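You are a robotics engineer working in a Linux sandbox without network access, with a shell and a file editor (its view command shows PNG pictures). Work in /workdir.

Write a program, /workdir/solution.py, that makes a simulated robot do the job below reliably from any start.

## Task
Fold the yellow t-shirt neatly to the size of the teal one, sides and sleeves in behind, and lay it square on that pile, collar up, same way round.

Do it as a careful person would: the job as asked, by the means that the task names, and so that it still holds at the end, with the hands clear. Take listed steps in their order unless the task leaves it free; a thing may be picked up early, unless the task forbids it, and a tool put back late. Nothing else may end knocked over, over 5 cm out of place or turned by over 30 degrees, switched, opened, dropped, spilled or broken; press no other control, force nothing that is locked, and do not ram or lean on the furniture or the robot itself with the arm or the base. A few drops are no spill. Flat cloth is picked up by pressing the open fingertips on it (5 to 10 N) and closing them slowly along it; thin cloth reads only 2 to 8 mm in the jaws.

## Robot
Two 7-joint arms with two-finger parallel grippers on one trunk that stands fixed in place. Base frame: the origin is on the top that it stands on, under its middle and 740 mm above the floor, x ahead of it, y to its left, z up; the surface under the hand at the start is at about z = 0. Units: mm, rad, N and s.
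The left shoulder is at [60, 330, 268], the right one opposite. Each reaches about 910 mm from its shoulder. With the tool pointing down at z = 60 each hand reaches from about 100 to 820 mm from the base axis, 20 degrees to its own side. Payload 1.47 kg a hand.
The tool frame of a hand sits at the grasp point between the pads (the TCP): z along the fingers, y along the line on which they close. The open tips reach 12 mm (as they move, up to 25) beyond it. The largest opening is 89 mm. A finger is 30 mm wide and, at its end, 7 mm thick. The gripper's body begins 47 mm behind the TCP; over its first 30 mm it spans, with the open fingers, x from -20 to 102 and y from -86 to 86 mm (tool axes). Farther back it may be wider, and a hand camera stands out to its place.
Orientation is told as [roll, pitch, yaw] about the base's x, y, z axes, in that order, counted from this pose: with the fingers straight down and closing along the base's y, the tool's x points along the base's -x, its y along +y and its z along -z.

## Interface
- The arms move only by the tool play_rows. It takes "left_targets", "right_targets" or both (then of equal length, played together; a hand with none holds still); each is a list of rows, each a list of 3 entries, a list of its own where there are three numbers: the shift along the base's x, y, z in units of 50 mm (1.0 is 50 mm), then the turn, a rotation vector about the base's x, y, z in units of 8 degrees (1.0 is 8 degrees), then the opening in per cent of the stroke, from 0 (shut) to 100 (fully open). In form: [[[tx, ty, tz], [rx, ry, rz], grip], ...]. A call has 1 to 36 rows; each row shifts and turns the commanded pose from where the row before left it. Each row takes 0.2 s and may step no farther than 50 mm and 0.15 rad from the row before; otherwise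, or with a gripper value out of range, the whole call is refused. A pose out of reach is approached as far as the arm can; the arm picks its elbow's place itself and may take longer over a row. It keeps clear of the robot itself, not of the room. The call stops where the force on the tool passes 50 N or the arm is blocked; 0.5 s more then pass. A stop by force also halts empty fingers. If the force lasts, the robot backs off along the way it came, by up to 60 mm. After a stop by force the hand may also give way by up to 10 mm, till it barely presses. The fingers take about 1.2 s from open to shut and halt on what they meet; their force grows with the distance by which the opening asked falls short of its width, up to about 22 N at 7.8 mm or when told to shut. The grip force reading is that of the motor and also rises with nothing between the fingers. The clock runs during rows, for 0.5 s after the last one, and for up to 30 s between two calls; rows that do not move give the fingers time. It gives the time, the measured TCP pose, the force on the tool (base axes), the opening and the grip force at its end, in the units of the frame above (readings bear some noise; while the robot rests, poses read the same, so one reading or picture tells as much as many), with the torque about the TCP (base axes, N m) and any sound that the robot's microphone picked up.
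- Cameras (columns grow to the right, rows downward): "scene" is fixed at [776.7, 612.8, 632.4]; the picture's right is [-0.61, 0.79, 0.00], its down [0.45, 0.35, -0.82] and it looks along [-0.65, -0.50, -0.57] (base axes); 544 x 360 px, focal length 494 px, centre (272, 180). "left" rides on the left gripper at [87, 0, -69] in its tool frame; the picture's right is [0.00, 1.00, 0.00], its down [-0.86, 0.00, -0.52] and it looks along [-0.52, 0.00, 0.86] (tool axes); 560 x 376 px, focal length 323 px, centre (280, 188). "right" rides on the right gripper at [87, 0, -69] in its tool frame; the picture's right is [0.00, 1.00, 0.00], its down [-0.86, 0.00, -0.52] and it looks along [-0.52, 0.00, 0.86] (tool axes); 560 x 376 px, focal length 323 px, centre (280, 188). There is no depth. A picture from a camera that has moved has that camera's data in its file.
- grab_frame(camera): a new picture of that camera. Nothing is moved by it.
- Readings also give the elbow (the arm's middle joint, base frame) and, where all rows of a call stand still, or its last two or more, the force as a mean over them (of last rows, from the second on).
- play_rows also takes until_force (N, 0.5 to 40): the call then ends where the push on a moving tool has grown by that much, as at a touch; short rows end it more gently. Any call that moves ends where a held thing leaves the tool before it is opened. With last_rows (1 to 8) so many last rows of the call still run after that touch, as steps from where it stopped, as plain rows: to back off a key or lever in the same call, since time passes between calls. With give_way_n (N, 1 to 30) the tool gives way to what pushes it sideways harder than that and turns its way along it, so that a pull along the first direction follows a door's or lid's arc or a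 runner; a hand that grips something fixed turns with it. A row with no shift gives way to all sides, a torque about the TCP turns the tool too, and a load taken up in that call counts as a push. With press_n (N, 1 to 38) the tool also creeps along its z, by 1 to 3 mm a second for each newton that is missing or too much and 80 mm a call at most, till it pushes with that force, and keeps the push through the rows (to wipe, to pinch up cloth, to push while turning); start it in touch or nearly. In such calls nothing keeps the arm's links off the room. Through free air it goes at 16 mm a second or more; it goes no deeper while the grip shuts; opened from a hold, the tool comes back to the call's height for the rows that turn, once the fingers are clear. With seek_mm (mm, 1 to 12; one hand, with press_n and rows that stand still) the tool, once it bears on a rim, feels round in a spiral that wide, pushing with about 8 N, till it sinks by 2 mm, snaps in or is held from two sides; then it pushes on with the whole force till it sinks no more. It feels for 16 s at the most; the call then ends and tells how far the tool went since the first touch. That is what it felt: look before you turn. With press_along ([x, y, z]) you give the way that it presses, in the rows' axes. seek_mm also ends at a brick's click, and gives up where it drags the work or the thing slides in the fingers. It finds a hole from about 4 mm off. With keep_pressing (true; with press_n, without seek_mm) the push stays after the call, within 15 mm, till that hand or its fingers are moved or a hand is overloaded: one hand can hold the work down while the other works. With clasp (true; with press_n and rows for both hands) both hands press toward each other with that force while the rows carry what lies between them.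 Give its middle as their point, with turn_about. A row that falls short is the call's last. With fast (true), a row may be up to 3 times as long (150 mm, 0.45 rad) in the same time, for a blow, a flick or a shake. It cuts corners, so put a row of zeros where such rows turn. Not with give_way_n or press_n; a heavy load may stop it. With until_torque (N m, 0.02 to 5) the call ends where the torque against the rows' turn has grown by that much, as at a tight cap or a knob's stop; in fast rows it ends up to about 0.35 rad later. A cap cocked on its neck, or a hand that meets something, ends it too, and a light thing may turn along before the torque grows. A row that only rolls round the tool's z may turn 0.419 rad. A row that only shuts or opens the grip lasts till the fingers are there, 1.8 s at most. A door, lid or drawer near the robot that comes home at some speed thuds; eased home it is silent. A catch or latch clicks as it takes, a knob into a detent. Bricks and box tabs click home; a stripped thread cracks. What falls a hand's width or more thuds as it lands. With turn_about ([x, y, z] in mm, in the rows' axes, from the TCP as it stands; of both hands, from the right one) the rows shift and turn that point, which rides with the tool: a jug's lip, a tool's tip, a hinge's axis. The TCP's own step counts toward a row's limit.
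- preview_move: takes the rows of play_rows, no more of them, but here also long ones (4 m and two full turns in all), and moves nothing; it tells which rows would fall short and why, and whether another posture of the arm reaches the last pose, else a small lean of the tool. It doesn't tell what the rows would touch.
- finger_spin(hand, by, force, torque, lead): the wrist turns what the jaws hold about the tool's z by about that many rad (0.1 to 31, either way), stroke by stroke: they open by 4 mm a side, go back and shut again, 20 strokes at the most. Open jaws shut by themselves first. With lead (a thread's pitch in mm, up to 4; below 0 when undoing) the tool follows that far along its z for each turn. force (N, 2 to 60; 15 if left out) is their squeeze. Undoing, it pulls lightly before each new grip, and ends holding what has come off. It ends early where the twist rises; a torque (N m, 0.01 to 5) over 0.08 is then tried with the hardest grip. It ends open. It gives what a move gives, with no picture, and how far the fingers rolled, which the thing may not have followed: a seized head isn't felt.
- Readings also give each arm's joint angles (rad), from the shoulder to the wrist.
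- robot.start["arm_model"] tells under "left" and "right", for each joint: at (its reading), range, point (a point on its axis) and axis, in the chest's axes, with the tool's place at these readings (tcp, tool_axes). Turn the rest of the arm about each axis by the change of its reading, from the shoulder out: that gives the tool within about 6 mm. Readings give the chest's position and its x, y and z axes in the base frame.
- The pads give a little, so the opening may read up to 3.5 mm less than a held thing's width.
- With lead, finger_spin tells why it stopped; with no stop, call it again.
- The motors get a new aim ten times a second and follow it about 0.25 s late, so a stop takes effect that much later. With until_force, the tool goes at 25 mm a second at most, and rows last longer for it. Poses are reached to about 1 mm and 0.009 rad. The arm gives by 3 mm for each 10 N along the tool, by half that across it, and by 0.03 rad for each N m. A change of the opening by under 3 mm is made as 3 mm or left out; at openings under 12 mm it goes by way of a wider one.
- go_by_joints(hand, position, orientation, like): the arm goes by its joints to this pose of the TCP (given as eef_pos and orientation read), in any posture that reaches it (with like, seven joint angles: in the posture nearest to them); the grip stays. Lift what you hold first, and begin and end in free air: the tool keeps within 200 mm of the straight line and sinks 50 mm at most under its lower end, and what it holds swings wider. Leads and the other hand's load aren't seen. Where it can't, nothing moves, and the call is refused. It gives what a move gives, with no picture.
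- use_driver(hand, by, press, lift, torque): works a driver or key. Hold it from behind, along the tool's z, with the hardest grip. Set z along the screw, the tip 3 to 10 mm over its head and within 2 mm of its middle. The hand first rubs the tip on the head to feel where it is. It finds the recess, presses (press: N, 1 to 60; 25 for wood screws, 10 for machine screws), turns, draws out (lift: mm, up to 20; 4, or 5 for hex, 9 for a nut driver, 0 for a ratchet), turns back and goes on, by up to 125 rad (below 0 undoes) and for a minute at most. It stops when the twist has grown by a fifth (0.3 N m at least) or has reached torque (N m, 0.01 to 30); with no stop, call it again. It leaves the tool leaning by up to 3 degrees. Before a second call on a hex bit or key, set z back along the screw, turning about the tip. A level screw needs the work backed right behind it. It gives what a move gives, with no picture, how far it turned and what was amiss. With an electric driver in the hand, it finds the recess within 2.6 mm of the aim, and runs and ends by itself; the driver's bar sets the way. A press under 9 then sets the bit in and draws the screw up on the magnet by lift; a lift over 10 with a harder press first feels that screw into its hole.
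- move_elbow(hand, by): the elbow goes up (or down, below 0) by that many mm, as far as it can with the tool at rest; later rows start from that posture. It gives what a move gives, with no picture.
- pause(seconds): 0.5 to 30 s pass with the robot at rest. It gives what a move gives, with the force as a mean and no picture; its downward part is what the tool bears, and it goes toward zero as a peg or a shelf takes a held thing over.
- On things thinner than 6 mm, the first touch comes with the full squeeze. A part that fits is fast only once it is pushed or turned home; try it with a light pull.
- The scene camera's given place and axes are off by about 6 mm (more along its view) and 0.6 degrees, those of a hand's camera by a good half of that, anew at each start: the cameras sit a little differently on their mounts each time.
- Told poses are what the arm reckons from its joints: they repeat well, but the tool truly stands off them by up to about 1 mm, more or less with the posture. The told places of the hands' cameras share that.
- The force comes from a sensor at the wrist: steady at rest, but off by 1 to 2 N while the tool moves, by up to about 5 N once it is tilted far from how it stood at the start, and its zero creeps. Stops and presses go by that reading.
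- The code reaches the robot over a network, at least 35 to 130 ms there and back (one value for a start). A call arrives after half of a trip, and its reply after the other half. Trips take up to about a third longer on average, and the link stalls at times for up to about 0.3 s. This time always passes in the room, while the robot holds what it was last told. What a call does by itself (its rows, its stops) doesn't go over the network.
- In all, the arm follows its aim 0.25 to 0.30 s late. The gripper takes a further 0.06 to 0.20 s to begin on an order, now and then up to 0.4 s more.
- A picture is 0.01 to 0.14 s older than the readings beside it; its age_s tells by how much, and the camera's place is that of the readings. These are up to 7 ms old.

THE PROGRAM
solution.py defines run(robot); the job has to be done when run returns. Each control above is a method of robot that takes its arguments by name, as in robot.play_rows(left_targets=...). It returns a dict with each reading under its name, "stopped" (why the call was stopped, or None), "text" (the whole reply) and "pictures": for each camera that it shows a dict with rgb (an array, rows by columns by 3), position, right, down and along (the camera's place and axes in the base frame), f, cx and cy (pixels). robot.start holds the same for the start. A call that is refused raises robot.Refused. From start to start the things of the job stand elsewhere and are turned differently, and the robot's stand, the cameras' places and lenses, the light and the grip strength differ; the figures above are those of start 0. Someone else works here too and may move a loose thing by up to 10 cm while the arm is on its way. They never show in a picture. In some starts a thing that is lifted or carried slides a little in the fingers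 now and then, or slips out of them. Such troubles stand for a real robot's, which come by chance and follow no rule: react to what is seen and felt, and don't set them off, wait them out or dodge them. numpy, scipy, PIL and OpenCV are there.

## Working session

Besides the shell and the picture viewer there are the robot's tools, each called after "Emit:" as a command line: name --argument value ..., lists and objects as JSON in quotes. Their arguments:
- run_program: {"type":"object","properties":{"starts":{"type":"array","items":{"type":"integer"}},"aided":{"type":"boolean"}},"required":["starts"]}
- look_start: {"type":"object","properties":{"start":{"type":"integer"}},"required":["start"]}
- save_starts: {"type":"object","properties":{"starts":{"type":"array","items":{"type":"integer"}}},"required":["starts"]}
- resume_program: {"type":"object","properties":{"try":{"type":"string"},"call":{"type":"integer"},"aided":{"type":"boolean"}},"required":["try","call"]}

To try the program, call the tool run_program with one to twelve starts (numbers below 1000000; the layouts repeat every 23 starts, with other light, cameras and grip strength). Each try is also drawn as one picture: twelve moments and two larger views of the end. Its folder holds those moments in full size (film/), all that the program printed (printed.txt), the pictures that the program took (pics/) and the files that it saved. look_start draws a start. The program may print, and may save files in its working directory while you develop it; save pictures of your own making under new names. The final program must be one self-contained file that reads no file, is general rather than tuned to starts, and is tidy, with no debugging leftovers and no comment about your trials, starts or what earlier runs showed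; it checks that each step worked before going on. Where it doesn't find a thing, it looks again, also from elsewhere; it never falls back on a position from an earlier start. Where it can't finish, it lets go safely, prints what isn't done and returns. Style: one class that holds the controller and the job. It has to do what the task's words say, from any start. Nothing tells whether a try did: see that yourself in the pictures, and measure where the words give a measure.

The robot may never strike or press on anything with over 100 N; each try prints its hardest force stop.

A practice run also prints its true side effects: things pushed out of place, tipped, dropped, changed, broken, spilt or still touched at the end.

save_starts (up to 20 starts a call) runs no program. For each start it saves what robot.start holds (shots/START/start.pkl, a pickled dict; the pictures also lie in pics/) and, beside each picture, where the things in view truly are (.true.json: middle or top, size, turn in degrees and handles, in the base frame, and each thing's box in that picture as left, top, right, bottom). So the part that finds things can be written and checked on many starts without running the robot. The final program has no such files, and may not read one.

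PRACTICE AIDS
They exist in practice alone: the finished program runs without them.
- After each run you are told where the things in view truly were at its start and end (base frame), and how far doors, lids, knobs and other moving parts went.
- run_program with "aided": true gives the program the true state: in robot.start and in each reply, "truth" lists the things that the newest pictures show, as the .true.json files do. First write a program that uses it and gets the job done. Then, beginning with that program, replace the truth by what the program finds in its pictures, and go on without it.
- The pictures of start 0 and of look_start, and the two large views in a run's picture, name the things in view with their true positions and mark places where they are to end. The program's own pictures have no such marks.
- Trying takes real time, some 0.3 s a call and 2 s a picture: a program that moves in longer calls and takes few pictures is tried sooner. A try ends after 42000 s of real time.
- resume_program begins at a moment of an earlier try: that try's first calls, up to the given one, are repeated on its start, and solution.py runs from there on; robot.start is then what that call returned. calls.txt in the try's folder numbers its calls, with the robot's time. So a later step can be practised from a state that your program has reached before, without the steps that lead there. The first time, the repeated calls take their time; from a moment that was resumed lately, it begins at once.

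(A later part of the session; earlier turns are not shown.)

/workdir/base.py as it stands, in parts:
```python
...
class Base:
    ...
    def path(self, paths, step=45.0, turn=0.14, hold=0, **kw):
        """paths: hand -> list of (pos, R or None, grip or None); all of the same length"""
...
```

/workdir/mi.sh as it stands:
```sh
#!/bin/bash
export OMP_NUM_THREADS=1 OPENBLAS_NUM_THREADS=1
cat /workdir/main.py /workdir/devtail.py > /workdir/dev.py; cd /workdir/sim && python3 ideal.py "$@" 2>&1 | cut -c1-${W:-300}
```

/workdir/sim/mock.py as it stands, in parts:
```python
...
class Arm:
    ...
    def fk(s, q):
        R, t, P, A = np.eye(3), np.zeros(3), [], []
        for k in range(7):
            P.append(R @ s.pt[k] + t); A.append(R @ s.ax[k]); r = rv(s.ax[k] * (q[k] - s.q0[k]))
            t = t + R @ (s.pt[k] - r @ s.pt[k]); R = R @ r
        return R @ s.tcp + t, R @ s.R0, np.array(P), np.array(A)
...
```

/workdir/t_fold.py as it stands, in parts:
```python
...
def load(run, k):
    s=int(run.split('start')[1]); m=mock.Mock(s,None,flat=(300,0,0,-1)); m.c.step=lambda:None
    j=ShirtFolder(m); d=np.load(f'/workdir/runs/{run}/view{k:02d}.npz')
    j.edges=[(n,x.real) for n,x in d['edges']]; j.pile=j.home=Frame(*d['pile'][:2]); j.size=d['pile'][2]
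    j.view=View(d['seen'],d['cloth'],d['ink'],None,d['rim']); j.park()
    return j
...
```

```bash
cd /workdir; cat sim/mock.py
```

```text
"""Dev-only stand-in for the robot: kinematics, crude contacts, single-layer cloth, simple pictures."""
import pickle, json, os, sys, time, numpy as np, cv2
from scipy.spatial.transform import Rotation as Rot
import cloth as CL
DOWN = np.diag([-1., 1, -1]); HANDS = ('left', 'right')
# table angle, front, left; heap; pile x, y, yaw
LAY = [(0,594,826,306,346,184,638,84),(0,542,466,243,-49,367,271,97),(0,726,1236,199,34,312,-186,-68),(0,726,1236,225,75,304,-201,-64),
 (0,922,430,464,-140,765,-205,2),(-45,534,670,268,-6,575,128,61),(0,490,980,196,563,232,785,108),(-45,438,662,217,-10,394,234,17),
 (-45,490,714,318,-33,569,172,24),(-45,546,670,307,-45,475,235,47),(-45,538,962,514,243,758,391,48),(0,586,980,298,454,393,777,86),
 (-45,488,616,210,34,384,165,49),(-45,538,966,498,171,775,325,28),(0,690,865,407,448,443,637,72),(-45,490,962,483,151,652,505,50),
 (-45,538,874,521,102,675,235,50),(-45,490,718,250,57,493,236,48),(0,742,474,494,-40,511,227,103),(0,738,482,467,-49,349,222,83),
 (0,738,470,456,-63,392,281,68),(-45,542,670,310,-70,458,259,56),(0,494,518,221,-8,277,266,90)]
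def tipz(w): return np.interp(w, [0, 22, 44, 62, 89], [24.1, 24.7, 23.3, 20, 12])
def cross(a, b): return np.array([a[1]*b[2]-a[2]*b[1], a[2]*b[0]-a[0]*b[2], a[0]*b[1]-a[1]*b[0]])
def rv(w): return cv2.Rodrigues(np.asarray(w, float))[0]
def lg(R): return cv2.Rodrigues(R)[0].ravel()
class Arm:
    def __init__(s, m):
        s.q0 = np.array(m['at']); s.lim = np.array(m['range']); s.pt = np.array(m['point']) + [0, 0, 268]; s.ax = np.array(m['axis'])
        s.tcp = np.array(m['tcp']) + [0, 0, 268]; s.R0 = rv(lg(np.array(m['tool_axes']).T @ DOWN)) @ DOWN
    def fk(s, q):
        R, t, P, A = np.eye(3), np.zeros(3), [], []
        for k in range(7):
            P.append(R @ s.pt[k] + t); A.append(R @ s.ax[k]); r = rv(s.ax[k] * (q[k] - s.q0[k]))
            t = t + R @ (s.pt[k] - r @ s.pt[k]); R = R @ r
        return R @ s.tcp + t, R @ s.R0, np.array(P), np.array(A)
    def ik(s, q, p, R):
        for it in range(25):
            x, Rx, P, A = s.fk(q); e = np.r_[(p - x) / 300, lg(R @ Rx.T)]
            if it and np.linalg.norm(e) < 1e-3: break
            J = np.vstack([np.cross(A, x - P).T / 300, A.T]); Ji = J.T @ np.linalg.inv(J @ J.T + 1e-3 * np.eye(6))
            z = np.zeros(7); z[2] = -q[2] * .3 if it < 3 else 0
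            d = Ji @ e + z - Ji @ (J @ z); q = np.clip(q + d / max(1, abs(d).max() / .25), s.lim[:, 0], s.lim[:, 1])
        return q, np.linalg.norm(e[:3]) * 300, np.linalg.norm(e[3:])
    def balls(s, q, w):
        x, R, P, A = s.fk(q); out = []
        for a, b, r, n in ((P[0] * [1, 1, 0], P[0], 58, 5), (P[0], P[3], 55, 6), (P[3], P[5], 48, 8), (P[5], P[6], 48, 3), (P[6], x - R[:, 2] * 95, 46, 4)):
            out += [(*p, r) for p in np.linspace(a, b, n)]
        out += [(*(x + R @ o), r) for o, r in (((87, 0, -69), 24), ((0, w / 2 + 18, -45), 22), ((0, -w / 2 - 18, -45), 22), ((0, w / 2, 0), 14), ((0, -w / 2, 0), 14))]
        return np.array(out)
MAST = np.array([(0, 0, 20, 48), (20, 0, 75, 36)] + [(0 - .12 * (z - 100), 0, z, 22) for z in range(110, 700, 35)], float)
def gap(a, b): return (np.linalg.norm(a[:, None, :3] - b[None, :, :3], axis=2) - a[:, None, 3] - b[None, :, 3]).min()
BOXV = np.array([(x, y, z) for x in (-1, 1) for y in (-1, 1) for z in (-1, 1)], float)
BOXT = np.array([(0,1,3),(0,3,2),(4,6,7),(4,7,5),(0,4,5),(0,5,1),(2,3,7),(2,7,6),(0,2,6),(0,6,4),(1,5,7),(1,7,3)])
WOOD = cv2.GaussianBlur(np.random.default_rng(0).normal(0, .22, (1000, 2000)).astype(np.float32), (0, 0), 40, sigmaY=1.5) * 2
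class Mock:
    class Refused(Exception): pass
    def __init__(s, start, out, slips=0.0, flat=None, c=None):
        s.rng = np.random.default_rng(start); s.out = out; s.slips = slips; lay = LAY[start % 23]
        st = pickle.load(open(f'/workdir/shots/{start % 23}/start.pkl', 'rb')); s.model = st['arm_model']
        s.arm = {h: Arm(s.model[h]) for h in HANDS}; s.q = {h: np.array(st[h + '_joint angles']) for h in HANDS}
        s.p, s.R = {}, {}
        for h in HANDS: s.p[h], s.R[h] = s.arm[h].fk(s.q[h])[:2]
        s.aim = {h: (s.p[h].copy(), s.R[h].copy()) for h in HANDS}
        s.w = {h: 89. for h in HANDS}; s.g = {h: 100. for h in HANDS}; s.held = {h: None for h in HANDS}; s.stuck = {h: None for h in HANDS}
        s.force = {h: np.zeros(3) for h in HANDS}; s.floor = {h: None for h in HANDS}
        s.scene = {k: v for k, v in st['pictures']['scene'].items() if k != 'rgb'}
        a = np.radians(lay[0]); s.tu, s.tv = np.array([np.cos(a), np.sin(a)]), np.array([-np.sin(a), np.cos(a)])
        s.th = (825, 410) if start % 23 == 4 else (410, 825); s.tc = s.tu * (lay[1] - s.th[0]) + s.tv * (lay[2] - s.th[1])
        s.pile = np.array(lay[5:7], float); s.pyaw = np.radians(lay[7]); s.pu = np.array([np.cos(s.pyaw), np.sin(s.pyaw)]); s.pv = np.array([s.pu[1], -s.pu[0]])
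        s.c = c = CL.Cloth(c=c or s.rng.uniform(17, 23))
        c.O = np.array([[*s.tc, *s.tu, *s.th, -20, 20, 3, .45], [*s.pile, *s.pu, 94, 114, 11, 31, 9, .7], [0, 0, 1, 0, 45, 45, 0, 265, 44, .3],
                        [60, 330, 1, 0, 58, 58, 0, 265, 57, .3], [60, -330, 1, 0, 58, 58, 0, 265, 57, .3], [0, 0, 1, 0, 4000, 4000, -790, 50, 3, .5]], float)
        s.touch = {}; s.gyr = s.rng.uniform(110, 150); s.puck = None; s.home = (s.pile.copy(), s.pyaw); s.t = 0.; s.awake = 1.; s.active = 0.; s.calls = 0; s.film = []; s.warn = []; s.previews = 0
        s.err = {k: (rv(s.rng.normal(0, .005, 3)), s.rng.normal(0, 2.5, 3), s.rng.uniform(.85, 1.1) * s.rng.uniform(.95, 1.05, 3)) for k in (*HANDS, 'scene')}
        if flat is None: s.heap(np.array(lay[3:5], float))
        else:
            x, y, a, face = flat; a = np.radians(a); v = np.array([np.cos(a), np.sin(a)]); u = np.array([v[1], -v[0]]) * face
            c.X[:, :2] = [x, y] + np.outer(c.uv[:, 0], u) + np.outer(c.uv[:, 1] - 218, v); c.X[:, 2] = 2.1
        s.start = s.reply(None); s.start['arm_model'] = s.model
    def heap(s, at):
        c = s.c; f = f'/tmp/heap{s.rng.integers(40)}.npy'; turn = s.rng.uniform(0, 6.28)
        if not os.path.exists(f):
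            r = np.random.default_rng(int(f[9:-4])); O = c.O; c.O = np.array([[0, 0, 1, 0, 3000, 3000, -50, 50, 3, .5]], float)
            c.X[:, :2] = c.uv; c.X[:, 2] = 2
            for rep in range(2):
                k = r.integers(c.n); c.W[k] = 0; x0 = c.X[k].copy(); d = r.normal(0, 30, 2)
                for j in range(260): c.G[k] = x0 + [*(d * np.sin(j / 14)), np.interp(j, [0, 110, 140, 260], [0, 540, 540, 70]), 0]; c.step()
                c.W[k] = 1
                for j in range(40): c.step()
            np.save(f, c.X); c.O = O
        X = np.load(f); X[:, :2] -= (X[:, :2].min(0) + X[:, :2].max(0)) / 2
        for k in range(300):
            Y = X.copy(); Y[:, :3] = X[:, :3] @ rv([0, 0, turn + k]).T; Y[:, :2] += at + s.rng.normal(0, k / 2, 2); P = Y[:, :2]
            on = (abs((P - s.pile) @ s.pu) < 97) & (abs((P - s.pile) @ s.pv) < 117)
            if not on.any() and min(np.linalg.norm(P - o, axis=1).min() for o in ((0, 0), (60, 330), (60, -330))) > 66: break
        c.X[:] = Y; c.U[:] = 0
        for j in range(25): c.step()
    def surface(s, p):
        d = p[:2] - s.pile
        if abs(d @ s.pu) < 97 and abs(d @ s.pv) < 117: return 42.
        d = p[:2] - s.tc
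        return 0. if abs(d @ s.tu) < s.th[0] and abs(d @ s.tv) < s.th[1] else -740.
    def tips(s, h):
        w = s.w[h] / 2 + 3.5
        return [s.p[h] + s.R[h] @ [0, k * w, tipz(s.w[h])] for k in (-1, 1)]
    def under(s, h, tip):
        y = s.R[h][:2, 1] / (np.linalg.norm(s.R[h][:2, 1]) + 1e-9); d = s.c.X[:, :2] - tip[:2]
        return np.nonzero((abs(d @ y) < 6.5) & (abs(d @ [-y[1], y[0]]) < 17) & (s.c.X[:, 2] < tip[2] + 45) & (s.c.X[:, 2] > tip[2] - 45))[0]
    def depth(s, h):
        T = s.tips(h); lean = 15 * abs(s.R[h][2, 0])
        if min(t[2] for t in T) > 85: return [-50, -50]
        return [s.surface(t) * (not (t[2] < 22 and lean > 2)) + (len(s.under(h, t)) / 3.5 * 1.5 if s.held[h] is None else 3) - t[2] + lean for t in T]
    def tick(s, kw):
        c = s.c; s.t += .02; c.W[:] = 1; c.A[:, :3] = (0, 0, -9810); stop = None
        for h in HANDS:
            p, R = s.aim[h]; s.p[h] = s.p[h] + (p - s.p[h]) * .22; s.R[h] = rv(lg(R @ s.R[h].T) * .22) @ s.R[h]
            want = s.g[h] * .89; w0 = s.w[h]; s.w[h] += np.clip(want - w0, -1.48, 1.48)
            D = s.depth(h); dep = max(D); s.force[h] = np.array([0, 0, max(dep, 0) * 3.3])
            if kw.get('press_n') and h in kw['hands']:
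                dz = np.clip((dep * 3.3 - kw['press_n']) * .04, -.35, .6); s.aim[h][0][2] += dz; s.p[h][2] += dz
            if s.force[h][2] > 50: stop = f'the force on the {h} tool passed 50 N'
            L = (c.X[:, :3] - s.p[h]) @ s.R[h]; tz = tipz(s.w[h])
            if s.held[h] is not None:
                ids, loc, hw = s.held[h]; s.w[h] = max(s.w[h], hw)
                if s.w[h] > hw + 5: s.held[h] = None
                elif s.slips and s.p[h][2] > 80 and s.rng.random() < s.slips * .02:
                    s.held[h] = None; s.w[h] = 0; stop = f'the held thing left the {h} tool'; s.warn.append(f'{s.t:.0f} slip')
                else: c.W[ids] = 0; c.G[ids, :3] = s.p[h] + loc @ s.R[h].T + [0, 0, max(dep, 0)]; s.awake = 1.
                continue
            T = s.tips(h)
            if dep > .3 and want > 80 and kw.get('press_n') and all(s.surface(t) > 40 for t in T):
                if s.puck is not None:
                    p0, R0 = s.puck; a = lg(s.R[h] @ R0.T)[2] * .95; M = np.array([[np.cos(a), -np.sin(a)], [np.sin(a), np.cos(a)]]); p1 = p0[:2] + (s.p[h][:2] - p0[:2]) * .97
                    on = c.X[:, 2].mean() > 35 and np.linalg.norm(c.X[:, :2].mean(0) - s.pile) < 100
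                    if on: c.X[:, :2] = (c.X[:, :2] - p0[:2]) @ M.T + p1
                    s.pile = M @ (s.pile - p0[:2]) + p1; s.pyaw += a; s.pu = M @ s.pu; s.pv = M @ s.pv; c.O[1, :4] = [*s.pile, *s.pu]
                    d = c.X[:, :2] - s.pile
                    if not on and ((abs(d @ s.pu) < 92) & (abs(d @ s.pv) < 112)).any() and 'bump' not in s.warn: s.warn.append('bump'); s.awake = 1.
                    if s.surface(s.pile + 400 * 0) > 0 and not (abs((s.pile - s.tc) @ s.tu) < s.th[0] - 50 and abs((s.pile - s.tc) @ s.tv) < s.th[1] - 50) and 'edge' not in s.warn: s.warn.append('edge')
                s.puck = (s.p[h].copy(), s.R[h].copy()); continue
            if h in kw.get('hands', []): s.puck = None
            if want > 80 and min(t[2] for t in T) < 22 and s.shove(h, T): continue
            if dep > .3:
                if s.stuck[h] is None:
                    s.stuck[h] = [(i, c.X[i, :3] - t * [1, 1, 0]) for t in T for i in [s.under(h, t)]]
                for (i, off), t, d in zip(s.stuck[h], T, D):
                    if d > -3 and len(i):
                        z0 = s.surface(t) + 2; off[:, 2] -= np.minimum((off[:, 2] - z0).clip(0) * .05, 1) * (off[:, 2].max() - z0 > len(i) / 3.5 * 4)
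                        c.W[i] = 0; c.G[i, :3] = t * [1, 1, 0] + off; s.awake = 1.
            else: s.stuck[h] = None
            if s.w[h] < w0 or (want < 2 and s.w[h] > 0):
                jaw = (abs(L[:, 0]) < 17) & (abs(L[:, 1]) < w0 / 2 + 2) & (L[:, 2] > -30) & (L[:, 2] < tz + 10) & (c.W > 0)
                if s.w[h] < 6 and dep > 0: jaw |= (c.W == 0) & (np.linalg.norm(L - [0, 0, tz], axis=1) < 20)
                if jaw.any():
                    s.awake = 1.; c.A[jaw, 2] = 90000 if dep > -2 else -9810; lim = max(s.w[h] / 2, 2)
                    c.X[jaw, :3] += np.outer(L[jaw, 1].clip(-lim, lim) - L[jaw, 1], s.R[h][:, 1])
                    hw = 5 + min(jaw.sum(), 40) * .35
                    if s.w[h] < hw:
                        ids = np.nonzero(jaw | ((c.W == 0) & (np.linalg.norm(L - [0, 0, tz], axis=1) < 24)))[0]
                        s.held[h] = (ids, (c.X[ids, :3] - s.p[h] - [0, 0, max(dep, 0)]) @ s.R[h], hw); s.stuck[h] = None; s.w[h] = hw
        if all(s.held[h] is not None for h in HANDS):
            a, b = s.held['left'][0], s.held['right'][0]
            over = (np.linalg.norm(c.X[a][:, None] - c.X[b], axis=2) - np.linalg.norm(c.uv[a][:, None] - c.uv[b], axis=2)).max()
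            d = s.p['left'] - s.p['right']; d /= np.linalg.norm(d); F = max(over + 8, 0) * .35
            s.force['left'] -= d * F; s.force['right'] += d * F
            if over > 45: s.held['left'] = None; s.w['left'] = 0; stop = 'the held thing left the left tool'; s.warn.append(f'{s.t:.0f} torn out')
        if s.awake > 0:
            c.step(); s.active += .02; s.awake = .6 if abs(c.U).max() > 60 and s.awake < .6 else s.awake - .02
            if s.awake <= 0: c.U[:] = 0
        if s.awake > 0 and round(s.t / .02) % 40 == 0 and s.out: s.snap()
        return stop
    def shove(s, h, T):
        c = s.c; hit = False; old = (s.pile.copy(), s.pyaw); on = c.X[:, 2].mean() > 35 and np.linalg.norm(c.X[:, :2].mean(0) - s.pile) < 100
        for it in range(14):
            F = M = 0
            for g in HANDS:
                for n, t in enumerate(s.tips(g)):
                    z = complex(*(t[:2] - s.pile)) / np.exp(1j * s.pyaw); o = 14 - 30 * abs(s.R[g][2, 0]); a, b = 94 + o - abs(z.real), 114 + o - abs(z.imag)
                    if min(a, b) <= 0 or t[2] > 22: s.touch.pop((g, n), None); continue
                    nrm = np.sign(z.real) if a < b else 1j * np.sign(z.imag); N = min(a, b); z0 = s.touch.setdefault((g, n), z); hit = True
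                    ft = np.clip(((z - z0) / -nrm).imag, -.7 * N, .7 * N); s.touch[g, n] = z + 1j * ft * nrm
                    f = complex(N, ft) * -nrm; F += f; M += (np.conj(z) * f).imag
            size = np.hypot(abs(F), M / s.gyr)
            if size < 1: break
            k = .3 * (size - 1) / size; v = F * k * np.exp(1j * s.pyaw); s.pile = s.pile + [v.real, v.imag]; s.pyaw += k * M / s.gyr ** 2
        if hit:
            a = s.pyaw - old[1]; M = np.array([[np.cos(a), -np.sin(a)], [np.sin(a), np.cos(a)]]); s.pu = M @ s.pu; s.pv = M @ s.pv; c.O[1, :4] = [*s.pile, *s.pu]
            if on: c.X[:, :2] = (c.X[:, :2] - old[0]) @ M.T + s.pile
            if not (abs((s.pile - s.tc) @ s.tu) < s.th[0] - 50 and abs((s.pile - s.tc) @ s.tv) < s.th[1] - 50) and 'edge' not in s.warn: s.warn.append('edge')
        return hit
    def check(s, rows, kw, long=False):
        json.dumps([rows, kw]); n = {len(v) for v in rows.values()}
        if len(n) != 1 or not 1 <= min(n) <= 36: raise s.Refused('rows')
        k = 3 if kw.get('fast') else 1
        for h, v in rows.items():
            for d, w, g in v:
                if not 0 <= g <= 100 or not np.isfinite(d + w).all(): raise s.Refused('grip')
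                if not long and (np.linalg.norm(d) > k + 1e-9 or np.linalg.norm(w) * 8 > k * 8.59): raise s.Refused('row too long')
        if long and max(sum(np.linalg.norm(r[0]) for r in v) for v in rows.values()) > 80: raise s.Refused('over 4 m')
        return min(n)
    def trouble(s, q, miss):
        for h in HANDS:
            if h in miss and (miss[h][0] > 3 or miss[h][1] > .03): return f'{h}: stretched or joint at its end {np.round(q[h], 2).tolist()} short by {miss[h][0]:.0f} mm'
        B = {h: s.arm[h].balls(q[h], s.w[h]) for h in HANDS}
        if gap(B['left'], B['right']) < 12: return 'the arm would meet the other arm'
        for h in HANDS:
            if gap(B[h][5:], MAST) < 12: return f"{h}: the arm would meet the robot's body"
            if gap(B[h][-10:], B[h][:5]) < 12: return f"{h}: the arm would meet its own base"
    def preview_move(s, left_targets=None, right_targets=None):
        rows = {h: v for h, v in zip(HANDS, (left_targets, right_targets)) if v is not None}; n = s.check(rows, {}, True); s.previews += 1
        q = dict(s.q); aim = {h: (s.p[h], s.R[h]) for h in HANDS}; s.t += .1
        for k in range(n):
            m = int(max(max(np.linalg.norm(v[k][0]) / 1.5, np.linalg.norm(v[k][1]) / 3) for v in rows.values())) + 1
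            for j in range(m):
                miss = {}
                for h, v in rows.items():
                    aim[h] = (aim[h][0] + np.array(v[k][0]) * 50 / m, rv(np.radians(v[k][1]) * 8 / m) @ aim[h][1]); q[h], *miss[h] = s.arm[h].ik(q[h], *aim[h])
                t = s.trouble(q, miss)
                if t: return dict(text=f'would fall short: row {k + 1} ({t})', stopped=None)
        return dict(text='every row is in reach', stopped=None)
    def play_rows(s, left_targets=None, right_targets=None, **kw):
        rows = {h: v for h, v in zip(HANDS, (left_targets, right_targets)) if v is not None}; n = s.check(rows, kw); kw['hands'] = list(rows); stop = None
        f0 = {h: s.force[h].copy() for h in HANDS}
        for k in range(n):
            q, miss, goal = dict(s.q), {}, {}
            for h, v in rows.items():
                goal[h] = (np.array(v[k][0]) * 50., np.radians(v[k][1]) * 8)
                q[h], *miss[h] = s.arm[h].ik(q[h], s.aim[h][0] + goal[h][0], rv(goal[h][1]) @ s.aim[h][1])
            t = s.trouble(q, miss)
            if t: s.warn.append(f'{s.t:.0f} {t} {np.round(s.p["left"])} {np.round(s.p["right"])}'); stop = 'blocked: ' + t; break
            s.q = q; m = 10; far = max(np.linalg.norm(g[0]) for g in goal.values())
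            if kw.get('until_force'): m = max(10, int(far / .5))
            if far == 0 and not any(g[1].any() for g in goal.values()):
                m = max(10, int(max(abs(v[k][2] - s.g[h]) * .89 for h, v in rows.items()) / 1.48))
            for h, v in rows.items(): s.g[h] = v[k][2]
            for j in range(m):
                for h in rows: s.aim[h] = (s.aim[h][0] + goal[h][0] / m, rv(goal[h][1] / m) @ s.aim[h][1])
                stop = s.tick(kw)
                if kw.get('until_force') and not stop:
                    for h in rows:
                        if goal[h][0].any() and np.linalg.norm(s.force[h] - f0[h]) > kw['until_force']:
                            stop = f'stopped in row {k + 1} ({h} hand): the force on the tool changed by as much as asked'
                if stop: break
            if stop:
                if '50 N' in stop: s.warn.append(f'{s.t:.0f} {stop}')
                for h in rows: s.aim[h] = (s.p[h] + [0, 0, 15 * ('50 N' in stop)], s.R[h])
                break
        for j in range(25): s.tick(kw)
        return s.reply(stop)
    def go_by_joints(s, hand, position, orientation, like):
        R = Rot.from_euler('xyz', orientation).as_matrix() @ DOWN; s.q[hand] = np.array(like); s.p[hand], s.R[hand] = np.array(position), R; s.aim[hand] = (np.array(position), R)
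        s.warn.append('joints'); return s.pause(.5)
    def move_elbow(s, hand, by): return s.pause(.5)
    def pause(s, seconds):
        for j in range(int(seconds / .02)): s.tick({})
        return s.reply(None)
    def reply(s, stop):
        s.calls += 1; r = dict(stopped=stop, text=stop or '', time=round(s.t, 1), pictures={})
        for h in HANDS:
            r[h + '_eef_pos'] = np.round(s.p[h], 1).tolist(); r[h + '_orientation'] = np.round(Rot.from_matrix(s.R[h] @ DOWN).as_euler('xyz'), 3).tolist()
            r[h + '_contact_force'] = np.round(s.force[h], 1).tolist(); r[h + '_gripper_width'] = round(float(s.w[h] * (.7 if s.held[h] else 1)), 1)
            r[h + '_grasp_force'] = 20. if s.g[h] < 3 else 0.; r[h + '_joint angles'] = np.round(s.q[h], 3).tolist()
        return r
    def render(s, cam, size, skip=None):
        w, hh = size; u, v = np.meshgrid(np.arange(w) + .5, np.arange(hh) + .5)
        d = (cam['along'] + ((u - cam['cx']) / cam['f'])[..., None] * cam['right'] + ((v - cam['cy']) / cam['f'])[..., None] * cam['down']).astype(np.float32)
        dz = np.minimum(d[..., 2], -1e-3); Z = -cam['position'][2] / dz; P = cam['position'][:2] + d[..., :2] * Z[..., None] - s.tc
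        a, b = P @ s.tu, P @ s.tv; on = (abs(a) < s.th[0]) & (abs(b) < s.th[1])
        im = np.where(on[..., None], np.float32([205, 158, 100]) * (1 + WOOD[(a + 500).astype(int) % 1000, (b + 1000).astype(int) % 2000])[..., None], np.float32([140, 105, 58])); Z = np.where(on, Z, 1e8)
        V, T, C = [], [], []
        def box(c, R, half, col): T.append(BOXT + 8 * len(V)); V.append(c + (BOXV * half) @ R.T); C.extend([np.array(col) * k for k in np.repeat([.8, .85, .7, .75, .9, 1], 2)])
        def rod(a, b, r, col):
            z = (b - a) / np.linalg.norm(b - a); x = cross(z, np.array([.01, 1, .02])); x /= np.linalg.norm(x)
            for q in np.linspace(a, b, 7)[1::2]: box(q, np.c_[x, cross(z, x), z], (r, r, np.linalg.norm(b - a) / 6), col)
        Rp = np.array([[*s.pu, 0], [*s.pv, 0], [0, 0, 1]]).T
        box(np.r_[s.pile + s.pv * 8, 10], Rp, (94, 108, 10), (200, 195, 180)); box(np.r_[s.pile + s.pv * 10, 31], Rp, (89, 97, 10.9), (35, 115, 100)); box(np.r_[s.pile - s.pv * 93, 31], Rp, (52, 14, 10.9), (35, 115, 100))
        rod(np.array([0, 0, 0.]), np.array([0, 0, 90.]), 42, (60, 60, 65)); rod(np.array([10, 0, 90.]), np.array([-50, 0, 700.]), 16, (70, 70, 85))
        for h in HANDS:
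            x, R, Pj, A = s.arm[h].fk(s.q[h]); x, R = s.p[h], s.R[h]
            for a_, b_, r in ((Pj[0] * [1, 1, 0], Pj[0], 48), (Pj[0], Pj[3], 42), (Pj[3], Pj[5], 36), (Pj[5], Pj[6], 36)) + (() if h == skip else ((Pj[6], x - R[:, 2] * 60, 38),)): skip == 'arms' or rod(a_, b_, r, (225, 215, 195))
            for k in (-1, 1) * int(skip != 'arms' or x[2] < s.c.X[:, 2].max() + 120): box(x + R @ [0, k * (s.w[h] / 2 + 4), tipz(s.w[h]) - 32], R, (15, 4, 32), (25, 23, 22))
            if h != skip != 'arms': box(x + R @ [87, 0, -75], R, (14, 18, 14), (25, 23, 22))
        Zb, ID, _ = CL.draw(cam, np.vstack(V), np.vstack(T), size); m = Zb < Z; im[m] = np.array(C)[ID[m]]; Z = np.minimum(Z, Zb)
        m &= (ID == 22) | (ID == 23); Q = cam['position'][:2] + d[m][:, :2] * Zb[m][:, None] - s.pile
        im[m] = CL.TEX[2, (Q @ s.pv + 114).astype(int).clip(0, 449), (Q @ s.pu + 260).astype(int).clip(0, 519)]
        Zc, m, col = CL.shade(s.c, cam, size); k = Zc[m] < Z[m]; m[m] = k; im[m] = col[k]
        return im
    def grab_frame(s, camera):
        s.t += .1
        if camera == 'scene': cam = dict(s.scene); size = (544, 360)
        else:
            R = s.R[camera]; size = (560, 376)
            cam = dict(position=s.p[camera] + R @ [87, 0, -69], right=R[:, 1].copy(), down=R @ [-.857, 0, -.515], along=R @ [-.515, 0, .857], f=323., cx=280., cy=188.)
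        E, t, gain = s.err[camera]; true = dict(cam, position=cam['position'] + t, **{k: E @ cam[k] for k in ('right', 'down', 'along')})
        im = cv2.GaussianBlur(s.render(true, size, camera), (0, 0), .7) * gain + s.rng.normal(0, 2, (size[1], size[0], 3))
        cam['rgb'] = im.clip(0, 255).astype(np.uint8); r = s.reply(None); r['pictures'] = {camera: cam}
        cv2.imwrite(f'pic{s.t:05.0f}{camera[0]}.jpg', cam['rgb'][..., ::-1])
        return r
    def snap(s):
        al = np.array([-.62, 0, -.785]); m = s.c.X[:, :3].mean(0) * [.5, .7, 0] + [170, 0, 90]
        cam = dict(position=m - al * 1300, along=al, right=np.array([0, 1., 0]), down=cross(al, np.array([0, 1., 0])), f=390., cx=130., cy=100.)
        im = s.render(cam, (260, 200)).clip(0, 255).astype(np.uint8); cv2.putText(im, f'{s.t:.0f}', (2, 12), 0, .45, (255, 255, 255), 1); s.film.append(im)
    def verdict(s):
        c = s.c; d = c.X[:, :2] - s.pile; u, v = d @ s.pu, d @ s.pv; k = c.at(0, 10); sun = c.at(0, 140)
        near = np.linalg.norm(c.X[:, :2] - c.X[sun, :2], axis=1) < 10
        cam = dict(position=np.r_[s.pile, 5000.], right=np.r_[s.pu, 0], down=np.r_[s.pv, 0], along=np.array([0, 0, -1.]), f=4950., cx=200, cy=200)
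        Z, m, col = CL.shade(c, cam, (400, 400)); red = int(((col[:, 0] > 2 * col[:, 1])).sum())
        e = np.array([u.min() + 94, u.max() - 94, v.min() + 114, v.max() - 114])
        ok = abs(e).max() < 25 and abs(e[1] - e[0]) < 25 and abs(e[3] - e[2]) < 25 and red > 1200 and abs(u[k]) < 25 and v[k] < -75 and m.sum() > .82 * np.ptp(u) * np.ptp(v)
        off = [round(np.linalg.norm(s.pile - s.home[0])), round(np.degrees(np.angle(np.exp(1j * (s.pyaw - s.home[1])))))]
        return bool(ok and off[0] < 50 and abs(off[1]) < 30), dict(off=off, edges=e.round().tolist(), neck=[round(u[k]), round(v[k] + 114)], top=round(c.X[:, 2].max()), red=red, fill=round(float(m.sum() / np.ptp(u) / np.ptp(v)), 2))
def run(start, src='/workdir/dev.py', film=True, env={}, **kw):
    out = f'/tmp/mock/start{start}'; os.makedirs(out, exist_ok=True); os.chdir(out); os.system('rm -f *.png *.txt *.npz *.jpg')
    t0 = time.time(); m = Mock(start, out if film else None, **kw); g = dict(__name__='solution')
    import contextlib, traceback
    with open('printed.txt', 'w') as f, contextlib.redirect_stdout(f):
        try:
            exec(compile(open(src).read(), src, 'exec'), g); g.update(env); g['run'](m)
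        except BaseException: traceback.print_exc(file=f); m.warn.append('CRASH ' + traceback.format_exc()[-400:])
    m.snap(); F = m.film
    for i in range(0, len(F), 49):
        G = F[i:i + 49]; G += [F[0] * 0] * (-len(G) % 7)
        cv2.imwrite(f'film{i // 49}.png', np.vstack([np.hstack(G[j:j + 7]) for j in range(0, len(G), 7)])[..., ::-1])
    ok, v = m.verdict(); last = open('printed.txt').read().strip().split('\n')[-1][:90]
    return f'{start} L{start % 23} {"OK  " if ok else "FAIL"} t={m.t:.0f} act={m.active:.0f} prev={m.previews} wall={time.time() - t0:.0f} {v} | {last} | {m.warn[:3]}'
def _one(a): return run(a[0], **a[1])
if __name__ == '__main__':
    from multiprocessing import Pool
    cv2.setNumThreads(1); kw = eval('dict(' + (sys.argv[2] if len(sys.argv) > 2 else '') + ')')
    with Pool(2) as p:
        for line in p.imap_unordered(_one, [(s, kw) for s in eval(sys.argv[1])]): print(line, flush=True)
```

```bash
cd /workdir; time W=330 timeout 570 ./mi.sh "range(23)" ""
```

```text
0 L0 OK   t=395 act=0 prev=59 wall=21 {'off': [6, 1], 'edges': [-13.0, 7.0, -17.0, -3.0], 'neck': [-10, -5], 'top': 58, 'red': 1800, 'fill': 0.89, 'ops': 'dLLLLfffS'} | The yellow shirt lies folded on the pile. | []
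1 L1 FAIL t=1075 act=0 prev=234 wall=71 {'off': [1310, -25], 'edges': [900.0, 1157.0, -301.0, -33.0], 'neck': [1239, -57], 'top': 5, 'red': 0, 'fill': 0.0, 'ops': 'dLdLL'} | Not done: the yellow shirt does not lie folded on the pile. | ['bump', "141 left: the arm would meet the robot's body [145. 100.  49.] [ 308. -347.   49.]",
2 L2 OK   t=1132 act=0 prev=184 wall=59 {'off': [5, 1], 'edges': [-0.0, 10.0, -23.0, -6.0], 'neck': [-5, -11], 'top': 58, 'red': 1800, 'fill': 0.88, 'ops': 'ddLLLfffddLLLfffSdLLLfffS'} | The yellow shirt lies folded on the pile. | []
3 L3 OK   t=458 act=0 prev=73 wall=25 {'off': [4, 1], 'edges': [-9.0, 5.0, -13.0, 0.0], 'neck': [-1, -3], 'top': 58, 'red': 1803, 'fill': 0.91, 'ops': 'dLLLfffS'} | The yellow shirt lies folded on the pile. | []
5 L5 OK   t=445 act=0 prev=66 wall=25 {'off': [5, 1], 'edges': [-11.0, 8.0, -5.0, 6.0], 'neck': [-19, 9], 'top': 58, 'red': 1796, 'fill': 0.86, 'ops': 'ddLLLLfffS'} | The yellow shirt lies folded on the pile. | []
4 L4 OK   t=788 act=0 prev=129 wall=43 {'off': [12, 0], 'edges': [-8.0, 13.0, -4.0, 4.0], 'neck': [20, 9], 'top': 58, 'red': 1799, 'fill': 0.88, 'ops': 'dLLLfffddLLLfffS'} | The yellow shirt lies folded on the pile. | []
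6 L6 OK   t=503 act=0 prev=83 wall=27 {'off': [3, -1], 'edges': [1.0, 8.0, -15.0, -9.0], 'neck': [4, -5], 'top': 58, 'red': 1793, 'fill': 0.91, 'ops': 'ddLLLLfffS'} | The yellow shirt lies folded on the pile. | ['260 left: stretched or joint at its end [0.91, -0.66, 0.1, 3.16, 0.1, 0.64, 0.89] short by 5 mm [175. 166.  84.] [466
7 L7 FAIL t=1032 act=0 prev=170 wall=55 {'off': [9, 1], 'edges': [-257.0, 36.0, 181.0, 384.0], 'neck': [104, 410], 'top': 7, 'red': 0, 'fill': 0.09, 'ops': 'dLLLLLLLdLLLLLfxxxxxxxxxxxxxxx'} | Not done: the yellow shirt does not lie folded on the pile. | []
8 L8 FAIL t=1018 act=0 prev=215 wall=66 {'off': [387, 113], 'edges': [-509.0, -181.0, -383.0, -93.0], 'neck': [-503, 28], 'top': 5, 'red': 0, 'fill': 0.0, 'ops': 'ddLLL'} | Not done: the yellow shirt does not lie folded on the pile. | ['236 left: stretched or joint at its end [0.91, -0.56, 0.1, 3.16, 0.1, 0.54, 0.93] short by 5 
9 L9 OK   t=946 act=0 prev=153 wall=52 {'off': [1, 1], 'edges': [1.0, 5.0, 4.0, 9.0], 'neck': [3, 14], 'top': 58, 'red': 1793, 'fill': 0.91, 'ops': 'ddLLLLfffddLLLLLfffS'} | The yellow shirt lies folded on the pile. | ['695 right: stretched or joint at its end [0.42, -0.87, 0.13, 3.16, 0.12, 0.89, 1.34] short by 30 mm [653. -82.
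10 L10 OK   t=417 act=0 prev=64 wall=21 {'off': [12, 1], 'edges': [-5.0, 7.0, -7.0, -2.0], 'neck': [-2, 4], 'top': 58, 'red': 1798, 'fill': 0.9, 'ops': 'dLLLLfffS'} | The yellow shirt lies folded on the pile. | []
11 L11 OK   t=416 act=0 prev=61 wall=20 {'off': [11, 0], 'edges': [-10.0, 6.0, -7.0, -2.0], 'neck': [3, 4], 'top': 58, 'red': 1800, 'fill': 0.9, 'ops': 'ddLLLLfffS'} | The yellow shirt lies folded on the pile. | []
12 L12 FAIL t=438 act=0 prev=71 wall=22 {'off': [7, 1], 'edges': [-15.0, 11.0, -9.0, 10.0], 'neck': [9, 4], 'top': 58, 'red': 1800, 'fill': 0.86, 'ops': 'dLLLfffS'} | The yellow shirt lies folded on the pile. | ["61 left: the arm would meet the robot's body [148.  86.  22.] [ 259. -567.  324.]", '239 right: stretched or joint at
14 L14 OK   t=419 act=0 prev=66 wall=21 {'off': [7, 0], 'edges': [-15.0, -2.0, -18.0, -13.0], 'neck': [-23, -6], 'top': 58, 'red': 1798, 'fill': 0.88, 'ops': 'ddLLLLfffS'} | The yellow shirt lies folded on the pile. | []
15 L15 OK   t=411 act=0 prev=66 wall=22 {'off': [4, 1], 'edges': [-5.0, 7.0, -16.0, -3.0], 'neck': [1, -5], 'top': 58, 'red': 1793, 'fill': 0.92, 'ops': 'dLLLLfffS'} | The yellow shirt lies folded on the pile. | ['214 left: stretched or joint at its end [0.89, -0.56, 0.1, 3.16, 0.1, 0.54, 0.88] short by 5 mm [181. 164.  69.] [47
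13 L13 FAIL t=1049 act=0 prev=176 wall=52 {'off': [330, 59], 'edges': [-19.0, -0.0, -7.0, 1.0], 'neck': [-4, 5], 'top': 58, 'red': 1798, 'fill': 0.89, 'ops': 'dLLLfffddLLLfffddLLLfffS'} | Not done: the pile is not back in its place. | ['bump']
16 L16 OK   t=420 act=0 prev=65 wall=21 {'off': [6, 0], 'edges': [-5.0, 6.0, -7.0, 4.0], 'neck': [-3, 3], 'top': 58, 'red': 1802, 'fill': 0.91, 'ops': 'ddLLLfffS'} | The yellow shirt lies folded on the pile. | []
18 L18 OK   t=432 act=0 prev=67 wall=21 {'off': [11, -3], 'edges': [-15.0, -2.0, -9.0, 0.0], 'neck': [-7, 1], 'top': 58, 'red': 1793, 'fill': 0.9, 'ops': 'dLLLfffS'} | The yellow shirt lies folded on the pile. | ['bump']
17 L17 FAIL t=1112 act=0 prev=206 wall=57 {'off': [112, -2], 'edges': [-531.0, -201.0, -130.0, 157.0], 'neck': [-218, 289], 'top': 5, 'red': 0, 'fill': 0.06, 'ops': 'ddLLLfffddLLL'} | Not done: the yellow shirt does not lie folded on the pile. | ['621 right: stretched or joint at its end [1.05, -0.74, 0.04, 3.16, 0.04, 0.72, -1.
19 L19 OK   t=416 act=0 prev=64 wall=20 {'off': [13, 0], 'edges': [-1.0, 13.0, -8.0, 7.0], 'neck': [13, 6], 'top': 58, 'red': 1797, 'fill': 0.88, 'ops': 'ddLLLfffS'} | The yellow shirt lies folded on the pile. | []
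20 L20 OK   t=409 act=0 prev=63 wall=21 {'off': [9, 0], 'edges': [-2.0, 7.0, -4.0, 1.0], 'neck': [1, 6], 'top': 58, 'red': 1793, 'fill': 0.91, 'ops': 'ddLLLfffS'} | The yellow shirt lies folded on the pile. | ['bump']
21 L21 OK   t=416 act=0 prev=64 wall=23 {'off': [5, 1], 'edges': [-1.0, 16.0, -5.0, 7.0], 'neck': [21, 8], 'top': 58, 'red': 1799, 'fill': 0.88, 'ops': 'dLLLLfffS'} | The yellow shirt lies folded on the pile. | []
22 L22 FAIL t=1149 act=0 prev=247 wall=58 {'off': [748, 102], 'edges': [-147.0, 88.0, 628.0, 891.0], 'neck': [-82, 672], 'top': 8, 'red': 0, 'fill': 0.0, 'ops': 'ddLLdLLdLLdL'} | Not done: the yellow shirt does not lie folded on the pile. | ['bump', '135 right: stretched or joint at its end [0.92, -0.49, 0.06, 3.16, 0.07, 0.47, 
real	7m19.080s
user	13m5.844s
sys	0m6.232s
```

```bash
cd /tmp/mock; for s in 1 2 8 12 17 22 6; do echo "=== $s"; cat start$s/printed.txt | sort | uniq -c | sort -rn | head -8 | cut -c1-220; done
```

```text
=== 1
      6 Trying again: blocked: right: stretched or joint at its end [0.93, -0.75, 0.16, 3.16, 0.17, 0.7, 1.96] short by 14 mm.
      4 Trying again: blocked: right: stretched or joint at its end [0.92, -0.75, 0.16, 3.16, 0.17, 0.71, 1.91] short by 15 mm.
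      2 Trying again: blocked: right: stretched or joint at its end [0.93, -0.75, 0.16, 3.16, 0.17, 0.71, 1.97] short by 15 mm.
      1 Trying again: blocked: right: stretched or joint at its end [0.99, -0.78, 0.06, 3.16, 0.06, 0.75, -1.1] short by 6 mm.
      1 Trying again: blocked: right: stretched or joint at its end [0.99, -0.78, 0.06, 3.16, 0.06, 0.75, -1.11] short by 5 mm.
      1 Trying again: blocked: right: stretched or joint at its end [0.99, -0.77, 0.06, 3.16, 0.06, 0.75, -1.08] short by 4 mm.
      1 Trying again: blocked: right: stretched or joint at its end [0.93, -0.75, 0.16, 3.16, 0.17, 0.71, 1.96] short by 15 mm.
      1 Trying again: blocked: right: stretched or joint at its end [0.93, -0.75, 0.16, 3.16, 0.17, 0.7, 1.97] short by 14 mm.
=== 2
      3 Trying again: the pile cannot be reached.
      1 The yellow shirt lies folded on the pile.
=== 8
      1 Trying again: blocked: left: stretched or joint at its end [1.08, -0.77, 0.06, 3.16, 0.07, 0.75, -1.2] short by 5 mm.
      1 Trying again: blocked: left: stretched or joint at its end [1.08, -0.75, 0.06, 3.16, 0.07, 0.7, -1.24] short by 16 mm.
      1 Trying again: blocked: left: stretched or joint at its end [1.08, -0.75, 0.06, 3.16, 0.06, 0.7, -1.26] short by 16 mm.
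      1 Trying again: blocked: left: stretched or joint at its end [1.08, -0.75, 0.06, 3.16, 0.06, 0.7, -1.24] short by 16 mm.
      1 Trying again: blocked: left: stretched or joint at its end [1.08, -0.75, 0.06, 3.16, 0.06, 0.7, -1.22] short by 16 mm.
      1 Trying again: blocked: left: stretched or joint at its end [1.08, -0.74, 0.07, 3.16, 0.07, 0.7, -1.2] short by 15 mm.
      1 Trying again: blocked: left: stretched or joint at its end [1.08, -0.74, 0.06, 3.16, 0.06, 0.7, -1.2] short by 15 mm.
      1 Trying again: blocked: left: stretched or joint at its end [1.08, -0.74, 0.06, 3.16, 0.06, 0.7, -1.21] short by 15 mm.
=== 12
      1 Trying again: blocked: right: stretched or joint at its end [0.95, -0.49, 0.08, 3.16, 0.08, 0.47, 0.96] short by 3 mm.
      1 Trying again: blocked: right: stretched or joint at its end [0.92, -0.56, 0.1, 3.16, 0.11, 0.54, 0.93] short by 5 mm.
      1 The yellow shirt lies folded on the pile.
=== 17
      3 Trying again: the pile cannot be reached.
      1 Trying again: blocked: right: stretched or joint at its end [1.05, -0.76, 0.06, 3.16, 0.06, 0.71, -1.21] short by 19 mm.
      1 Trying again: blocked: right: stretched or joint at its end [1.05, -0.75, 0.05, 3.16, 0.06, 0.7, -1.29] short by 18 mm.
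      1 Trying again: blocked: right: stretched or joint at its end [1.05, -0.74, 0.04, 3.16, 0.04, 0.72, -1.32] short by 13 mm.
      1 Trying again: blocked: right: stretched or joint at its end [1.04, -0.77, 0.06, 3.16, 0.06, 0.71, -1.3] short by 21 mm.
      1 Trying again: blocked: right: stretched or joint at its end [1.04, -0.77, 0.06, 3.16, 0.06, 0.71, -1.28] short by 21 mm.
      1 Trying again: blocked: right: stretched or joint at its end [1.04, -0.77, 0.06, 3.16, 0.06, 0.71, -1.26] short by 21 mm.
      1 Trying again: blocked: right: stretched or joint at its end [1.04, -0.77, 0.05, 3.16, 0.06, 0.71, -1.29] short by 21 mm.
=== 22
      4 Trying again: blocked: right: the arm would meet the robot's body.
      1 Trying again: blocked: right: stretched or joint at its end [0.94, -0.52, 0.06, 3.16, 0.06, 0.49, 1.21] short by 4 mm.
      1 Trying again: blocked: right: stretched or joint at its end [0.92, -0.49, 0.06, 3.16, 0.07, 0.47, 1.13] short by 3 mm.
      1 Trying again: blocked: right: stretched or joint at its end [0.92, -0.49, 0.06, 3.16, 0.06, 0.47, 1.1] short by 3 mm.
      1 Trying again: blocked: left: stretched or joint at its end [1.1, -0.8, 0.17, 3.16, 0.17, 0.8, 2.18] short by 18 mm.
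      1 Trying again: blocked: left: stretched or joint at its end [1.1, -0.79, 0.17, 3.16, 0.17, 0.8, 2.17] short by 17 mm.
      1 Trying again: blocked: left: stretched or joint at its end [1.1, -0.78, 0.17, 3.16, 0.17, 0.79, 2.23] short by 14 mm.
      1 Trying again: blocked: left: stretched or joint at its end [1.1, -0.76, 0.17, 3.16, 0.17, 0.78, 2.25] short by 10 mm.
=== 6
      1 Trying again: blocked: right: stretched or joint at its end [0.95, -0.57, 0.07, 3.16, 0.08, 0.54, 0.97] short by 8 mm.
      1 Trying again: blocked: left: stretched or joint at its end [0.91, -0.66, 0.1, 3.16, 0.1, 0.64, 0.89] short by 5 mm.
      1 Trying again: blocked: left: stretched or joint at its end [0.91, -0.56, 0.11, 3.16, 0.12, 0.53, 0.88] short by 4 mm.
      1 The yellow shirt lies folded on the pile.
```

```bash
cd /workdir/sim; cat > /tmp/k.py <<'E'
import sys; sys.path.insert(0,'/workdir/sim')
import mock, pickle, numpy as np
st=pickle.load(open('/workdir/shots/0/start.pkl','rb')); m=st['arm_model']['left']
print(np.round(m['range'],2).tolist())
a=mock.Arm(m)
for q in ([0.91,-0.56,0.0,3.16,0.0,0.54,0.93],[1.08,-0.75,0.0,3.16,0.0,0.7,-1.2],[-0.87,-0.58,0,2.29,0,1.43,0],[0,0,0,0,0,0,0],[0,0,0,2.9,0,0.5,0]):
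    x,R,P,A=a.fk(np.array(q,float)); b=P[1]
    print(q,'tcp',np.round(x),'r',np.hypot(*(x-b)[:2]).round(),'z',R[:,2].round(2)); 
    print('  joints r,z',[(round(float(np.hypot(*(p-b)[:2]))),round(float(p[2]))) for p in P],' wrist dist',np.linalg.norm(P[5]-b).round())
E
python3 /tmp/k.py; grep -n -B6 "STOP blocked" /tmp/mock/start8/log.txt | head -40 | cut -c1-220
```

```text
[[-3.05, 3.05], [-2.02, 2.06], [-3.05, 3.05], [-0.05, 3.16], [-3.05, 3.05], [-1.66, 3.11], [-3.05, 3.05]]
[0.91, -0.56, 0.0, 3.16, 0.0, 0.54, 0.93] tcp [188. 166.  44.] r 208.0 z [ 0. -0. -1.]
  joints r,z [(0, 268), (0, 268), (156, 516), (111, 544), (132, 291), (132, 291), (208, 194)]  wrist dist 134.0
[1.08, -0.75, 0.0, 3.16, 0.0, 0.7, -1.2] tcp [158. 146.  71.] r 209.0 z [ 0.01 -0.03 -1.  ]
  joints r,z [(0, 268), (0, 268), (200, 482), (161, 518), (125, 315), (125, 315), (204, 220)]  wrist dist 134.0
[-0.87, -0.58, 0, 2.29, 0, 1.43, 0] tcp [260. 567. 324.] r 310.0 z [ 0.  0. -1.]
  joints r,z [(0, 268), (0, 268), (161, 513), (117, 542), (233, 571), (233, 571), (309, 474)]  wrist dist 383.0
[0, 0, 0, 0, 0, 0, 0] tcp [ -41.  330. 1151.] r 101.0 z [ 0. -0.  1.]
  joints r,z [(0, 268), (0, 268), (0, 561), (53, 561), (25, 904), (25, 904), (101, 1001)]  wrist dist 636.0
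[0, 0, 0, 2.9, 0, 0.5, 0] tcp [280. 330. -11.] r 220.0 z [-0.26 -0.   -0.97]
  joints r,z [(0, 268), (0, 268), (0, 561), (53, 561), (210, 247), (210, 247), (258, 134)]  wrist dist 211.0
99-  pile (350+530j) yaw 39 size (187+227j) true None
100-  #149 [12|221.9] inspect/look/fly n=16 L[342, 35, 522] F[0, 0, 0] w89.0/0 R[259, -568, 324] F[0, 0, 0] w89.0/0
101-  #152 [12|224.0] inspect/look/fly n=7 L[437, -172, 521] F[0, 0, 0] w89.0/0 R[259, -567, 324] F[0, 0, 0] w89.0/0
102-  #155 [12|229.3] step/inspect/park n=23 L[259, 567, 324] F[0, 0, 0] w89.0/0
103-NOTE 6 spread score=1472.0 hems=[1.0, 1.0] sleeves=[1.0, 0.0] front=0.0 misfit=3.47 ends=[(165+141.1j), (165-141.1j)] at (582+14j) -179
104-  #160 [13|235.4] flip/take/take n=26 L[177, 163, 99] F[0, 0, 0] w34.0/0 R[463, 252, 99] F[0, 0, 0] w42.0/0
105:  #163 [13|236.3] flip/take/take n=4 L[177, 161, 55] F[0, 0, 0] w34.0/0 R[465, 244, 55] F[0, 0, 0] w42.0/0 STOP blocked: left: stretched or joint at its end [0.91, -0.56, 0.1, 3.16, 0.1, 0.54, 0.93] short by 5 mm
--
114-  #174 [14|251.6] inspect/look/fly n=16 L[329, 44, 522] F[0, 0, 0] w89.0/0 R[259, -568, 324] F[0, 0, 0] w89.0/0
115-  #177 [14|253.7] inspect/look/fly n=7 L[452, -160, 521] F[0, 0, 0] w89.0/0 R[259, -568, 324] F[0, 0, 0] w89.0/0
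116-  #180 [14|259.0] step/inspect/park n=23 L[259, 568, 324] F[0, 0, 0] w89.0/0
117-NOTE 8 fold folds=[] misfit=3.47 box=[493.91, 437.53] at (582+14j) -179
118-NOTE 9 spread score=1468.0 hems=[1.0, 1.0] sleeves=[1.0, 0.0] front=0.0 misfit=3.47 ends=[] at (582+14j) -179
119-  #185 [15|265.1] flip/take/take n=26 L[174, 160, 99] F[0, 0, 0] w39.0/0 R[461, 250, 99] F[0, 0, 0] w47.0/0
120:  #188 [15|266.2] flip/take/take n=4 L[176, 158, 42] F[0, 0, 0] w39.0/0 R[465, 242, 42] F[0, 0, 0] w47.0/0 STOP blocked: left: stretched or joint at its end [0.94, -0.49, 0.07, 3.16, 0.07, 0.47, 0.96] short by 3 mm
--
130-  #202 [16|283.6] inspect/look/fly n=7 L[451, -161, 521] F[0, 0, 0] w89.0/0 R[259, -568, 324] F[0, 0, 0] w89.0/0
131-  #205 [16|288.9] step/inspect/park n=23 L[259, 567, 324] F[0, 0, 0] w89.0/0
132-NOTE 11 fold folds=[] misfit=3.25 box=[493.85, 437.59] at (582+14j) -179
133-NOTE 12 spread score=1468.0 hems=[1.0, 1.0] sleeves=[1.0, 0.0] front=0.0 misfit=3.25 ends=[] at (582+14j) -179
134-  #210 [17|294.8] flip/take/take n=25 L[174, 158, 99] F[0, 0, 0] w44.0/0 R[461, 248, 99] F[0, 0, 0] w52.0/0
135-  #213 [17|296.3] flip/take/take n=4 L[174, 156, 30] F[0, 0, 0] w44.0/0 R[465, 240, 30] F[0, 0, 0] w52.0/0
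136:  #214 [17|297.2] flip/take/take/pinch/press n=4 L[174, 156, 21] F[0, 0, 7] w44.0/0 R[465, 240, 22] F[0, 0, 7] w52.0/0 STOP blocked: left: stretched or joint at its end [0.98, -0.41, 0.02, 3.16, 0.02, 0.39, 1.0] shor
137-NOTE 13 hitch blocked: left: stretched or joint at its end [0.98, -0.41, 0.02, 3.16, 0.02, 0.39, 1.0] short by 3 mm 
138:  #215 [18|297.7] let_go n=3 L[174, 156, 21] F[0, 0, 7] w44.0/0 R[465, 240, 22] F[0, 0, 7] w52.0/0 STOP blocked: left: stretched or joint at its end [0.98, -0.4, 0.02, 3.16, 0.02, 0.37, 1.0] short by 3 mm
139:  #216 [18|298.2] let_go n=3 L[174, 156, 21] F[0, 0, 7] w44.0/0 R[465, 240, 22] F[0, 0, 7] w52.0/0 STOP blocked: left: stretched or joint at its end [0.98, -0.4, 0.02, 3.16, 0.02, 0.37, 1.0] short by 3 mm
--
143-  #224 [18|310.2] inspect/look/fly n=7 L[452, -161, 521] F[0, 0, 0] w89.0/0 R[259, -568, 324] F[0, 0, 0] w89.0/0
144-  #227 [18|315.5] step/inspect/park n=23 L[259, 567, 324] F[0, 0, 0] w89.0/0
145-NOTE 14 fold folds=[] misfit=2.93 box=[493.27, 437.76] at (582+14j) -179
146-NOTE 15 spread score=1468.0 hems=[1.0, 1.0] sleeves=[1.0, 0.0] front=0.0 misfit=2.93 ends=[] at (582+14j) -179
147-  plan span 282 cost 103 at (195+45j) way 170 side 1 swap False
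148-  #229 [19|321.1] lay_out/take/take n=25 L[148, 156, 99] F[0, 0, 0] w50.0/0 R[156, -148, 99] F[0, 0, 0] w50.0/0
149:  #232 [20|321.8] lay_out/take/take n=4 L[148, 156, 99] F[0, 0, 0] w50.0/0 R[156, -148, 99] F[0, 0, 0] w50.0/0 STOP blocked: left: stretched or joint at its end [1.07, -0.74, 0.06, 3.16, 0.07, 0.7, -1.26] short by 14
--
156-  #241 [20|335.5] inspect/look/fly n=16 L[330, 44, 522] F[0, 0, 0] w89.0/0 R[259, -568, 324] F[0, 0, 0] w89.0/0
157-  #244 [20|337.6] inspect/look/fly n=7 L[451, -161, 521] F[0, 0, 0] w89.0/0 R[259, -568, 324] F[0, 0, 0] w89.0/0
158-  #247 [21|342.9] step/inspect/park n=23 L[259, 567, 324] F[0, 0, 0] w89.0/0
159-NOTE 17 spread score=1472.0 hems=[1.0, 1.0] sleeves=[1.0, 0.0] front=0.0 misfit=3.21 ends=[] at (582+14j) -179
160-  plan span 282 cost 103 at (195+45j) way 170 side 1 swap False
```

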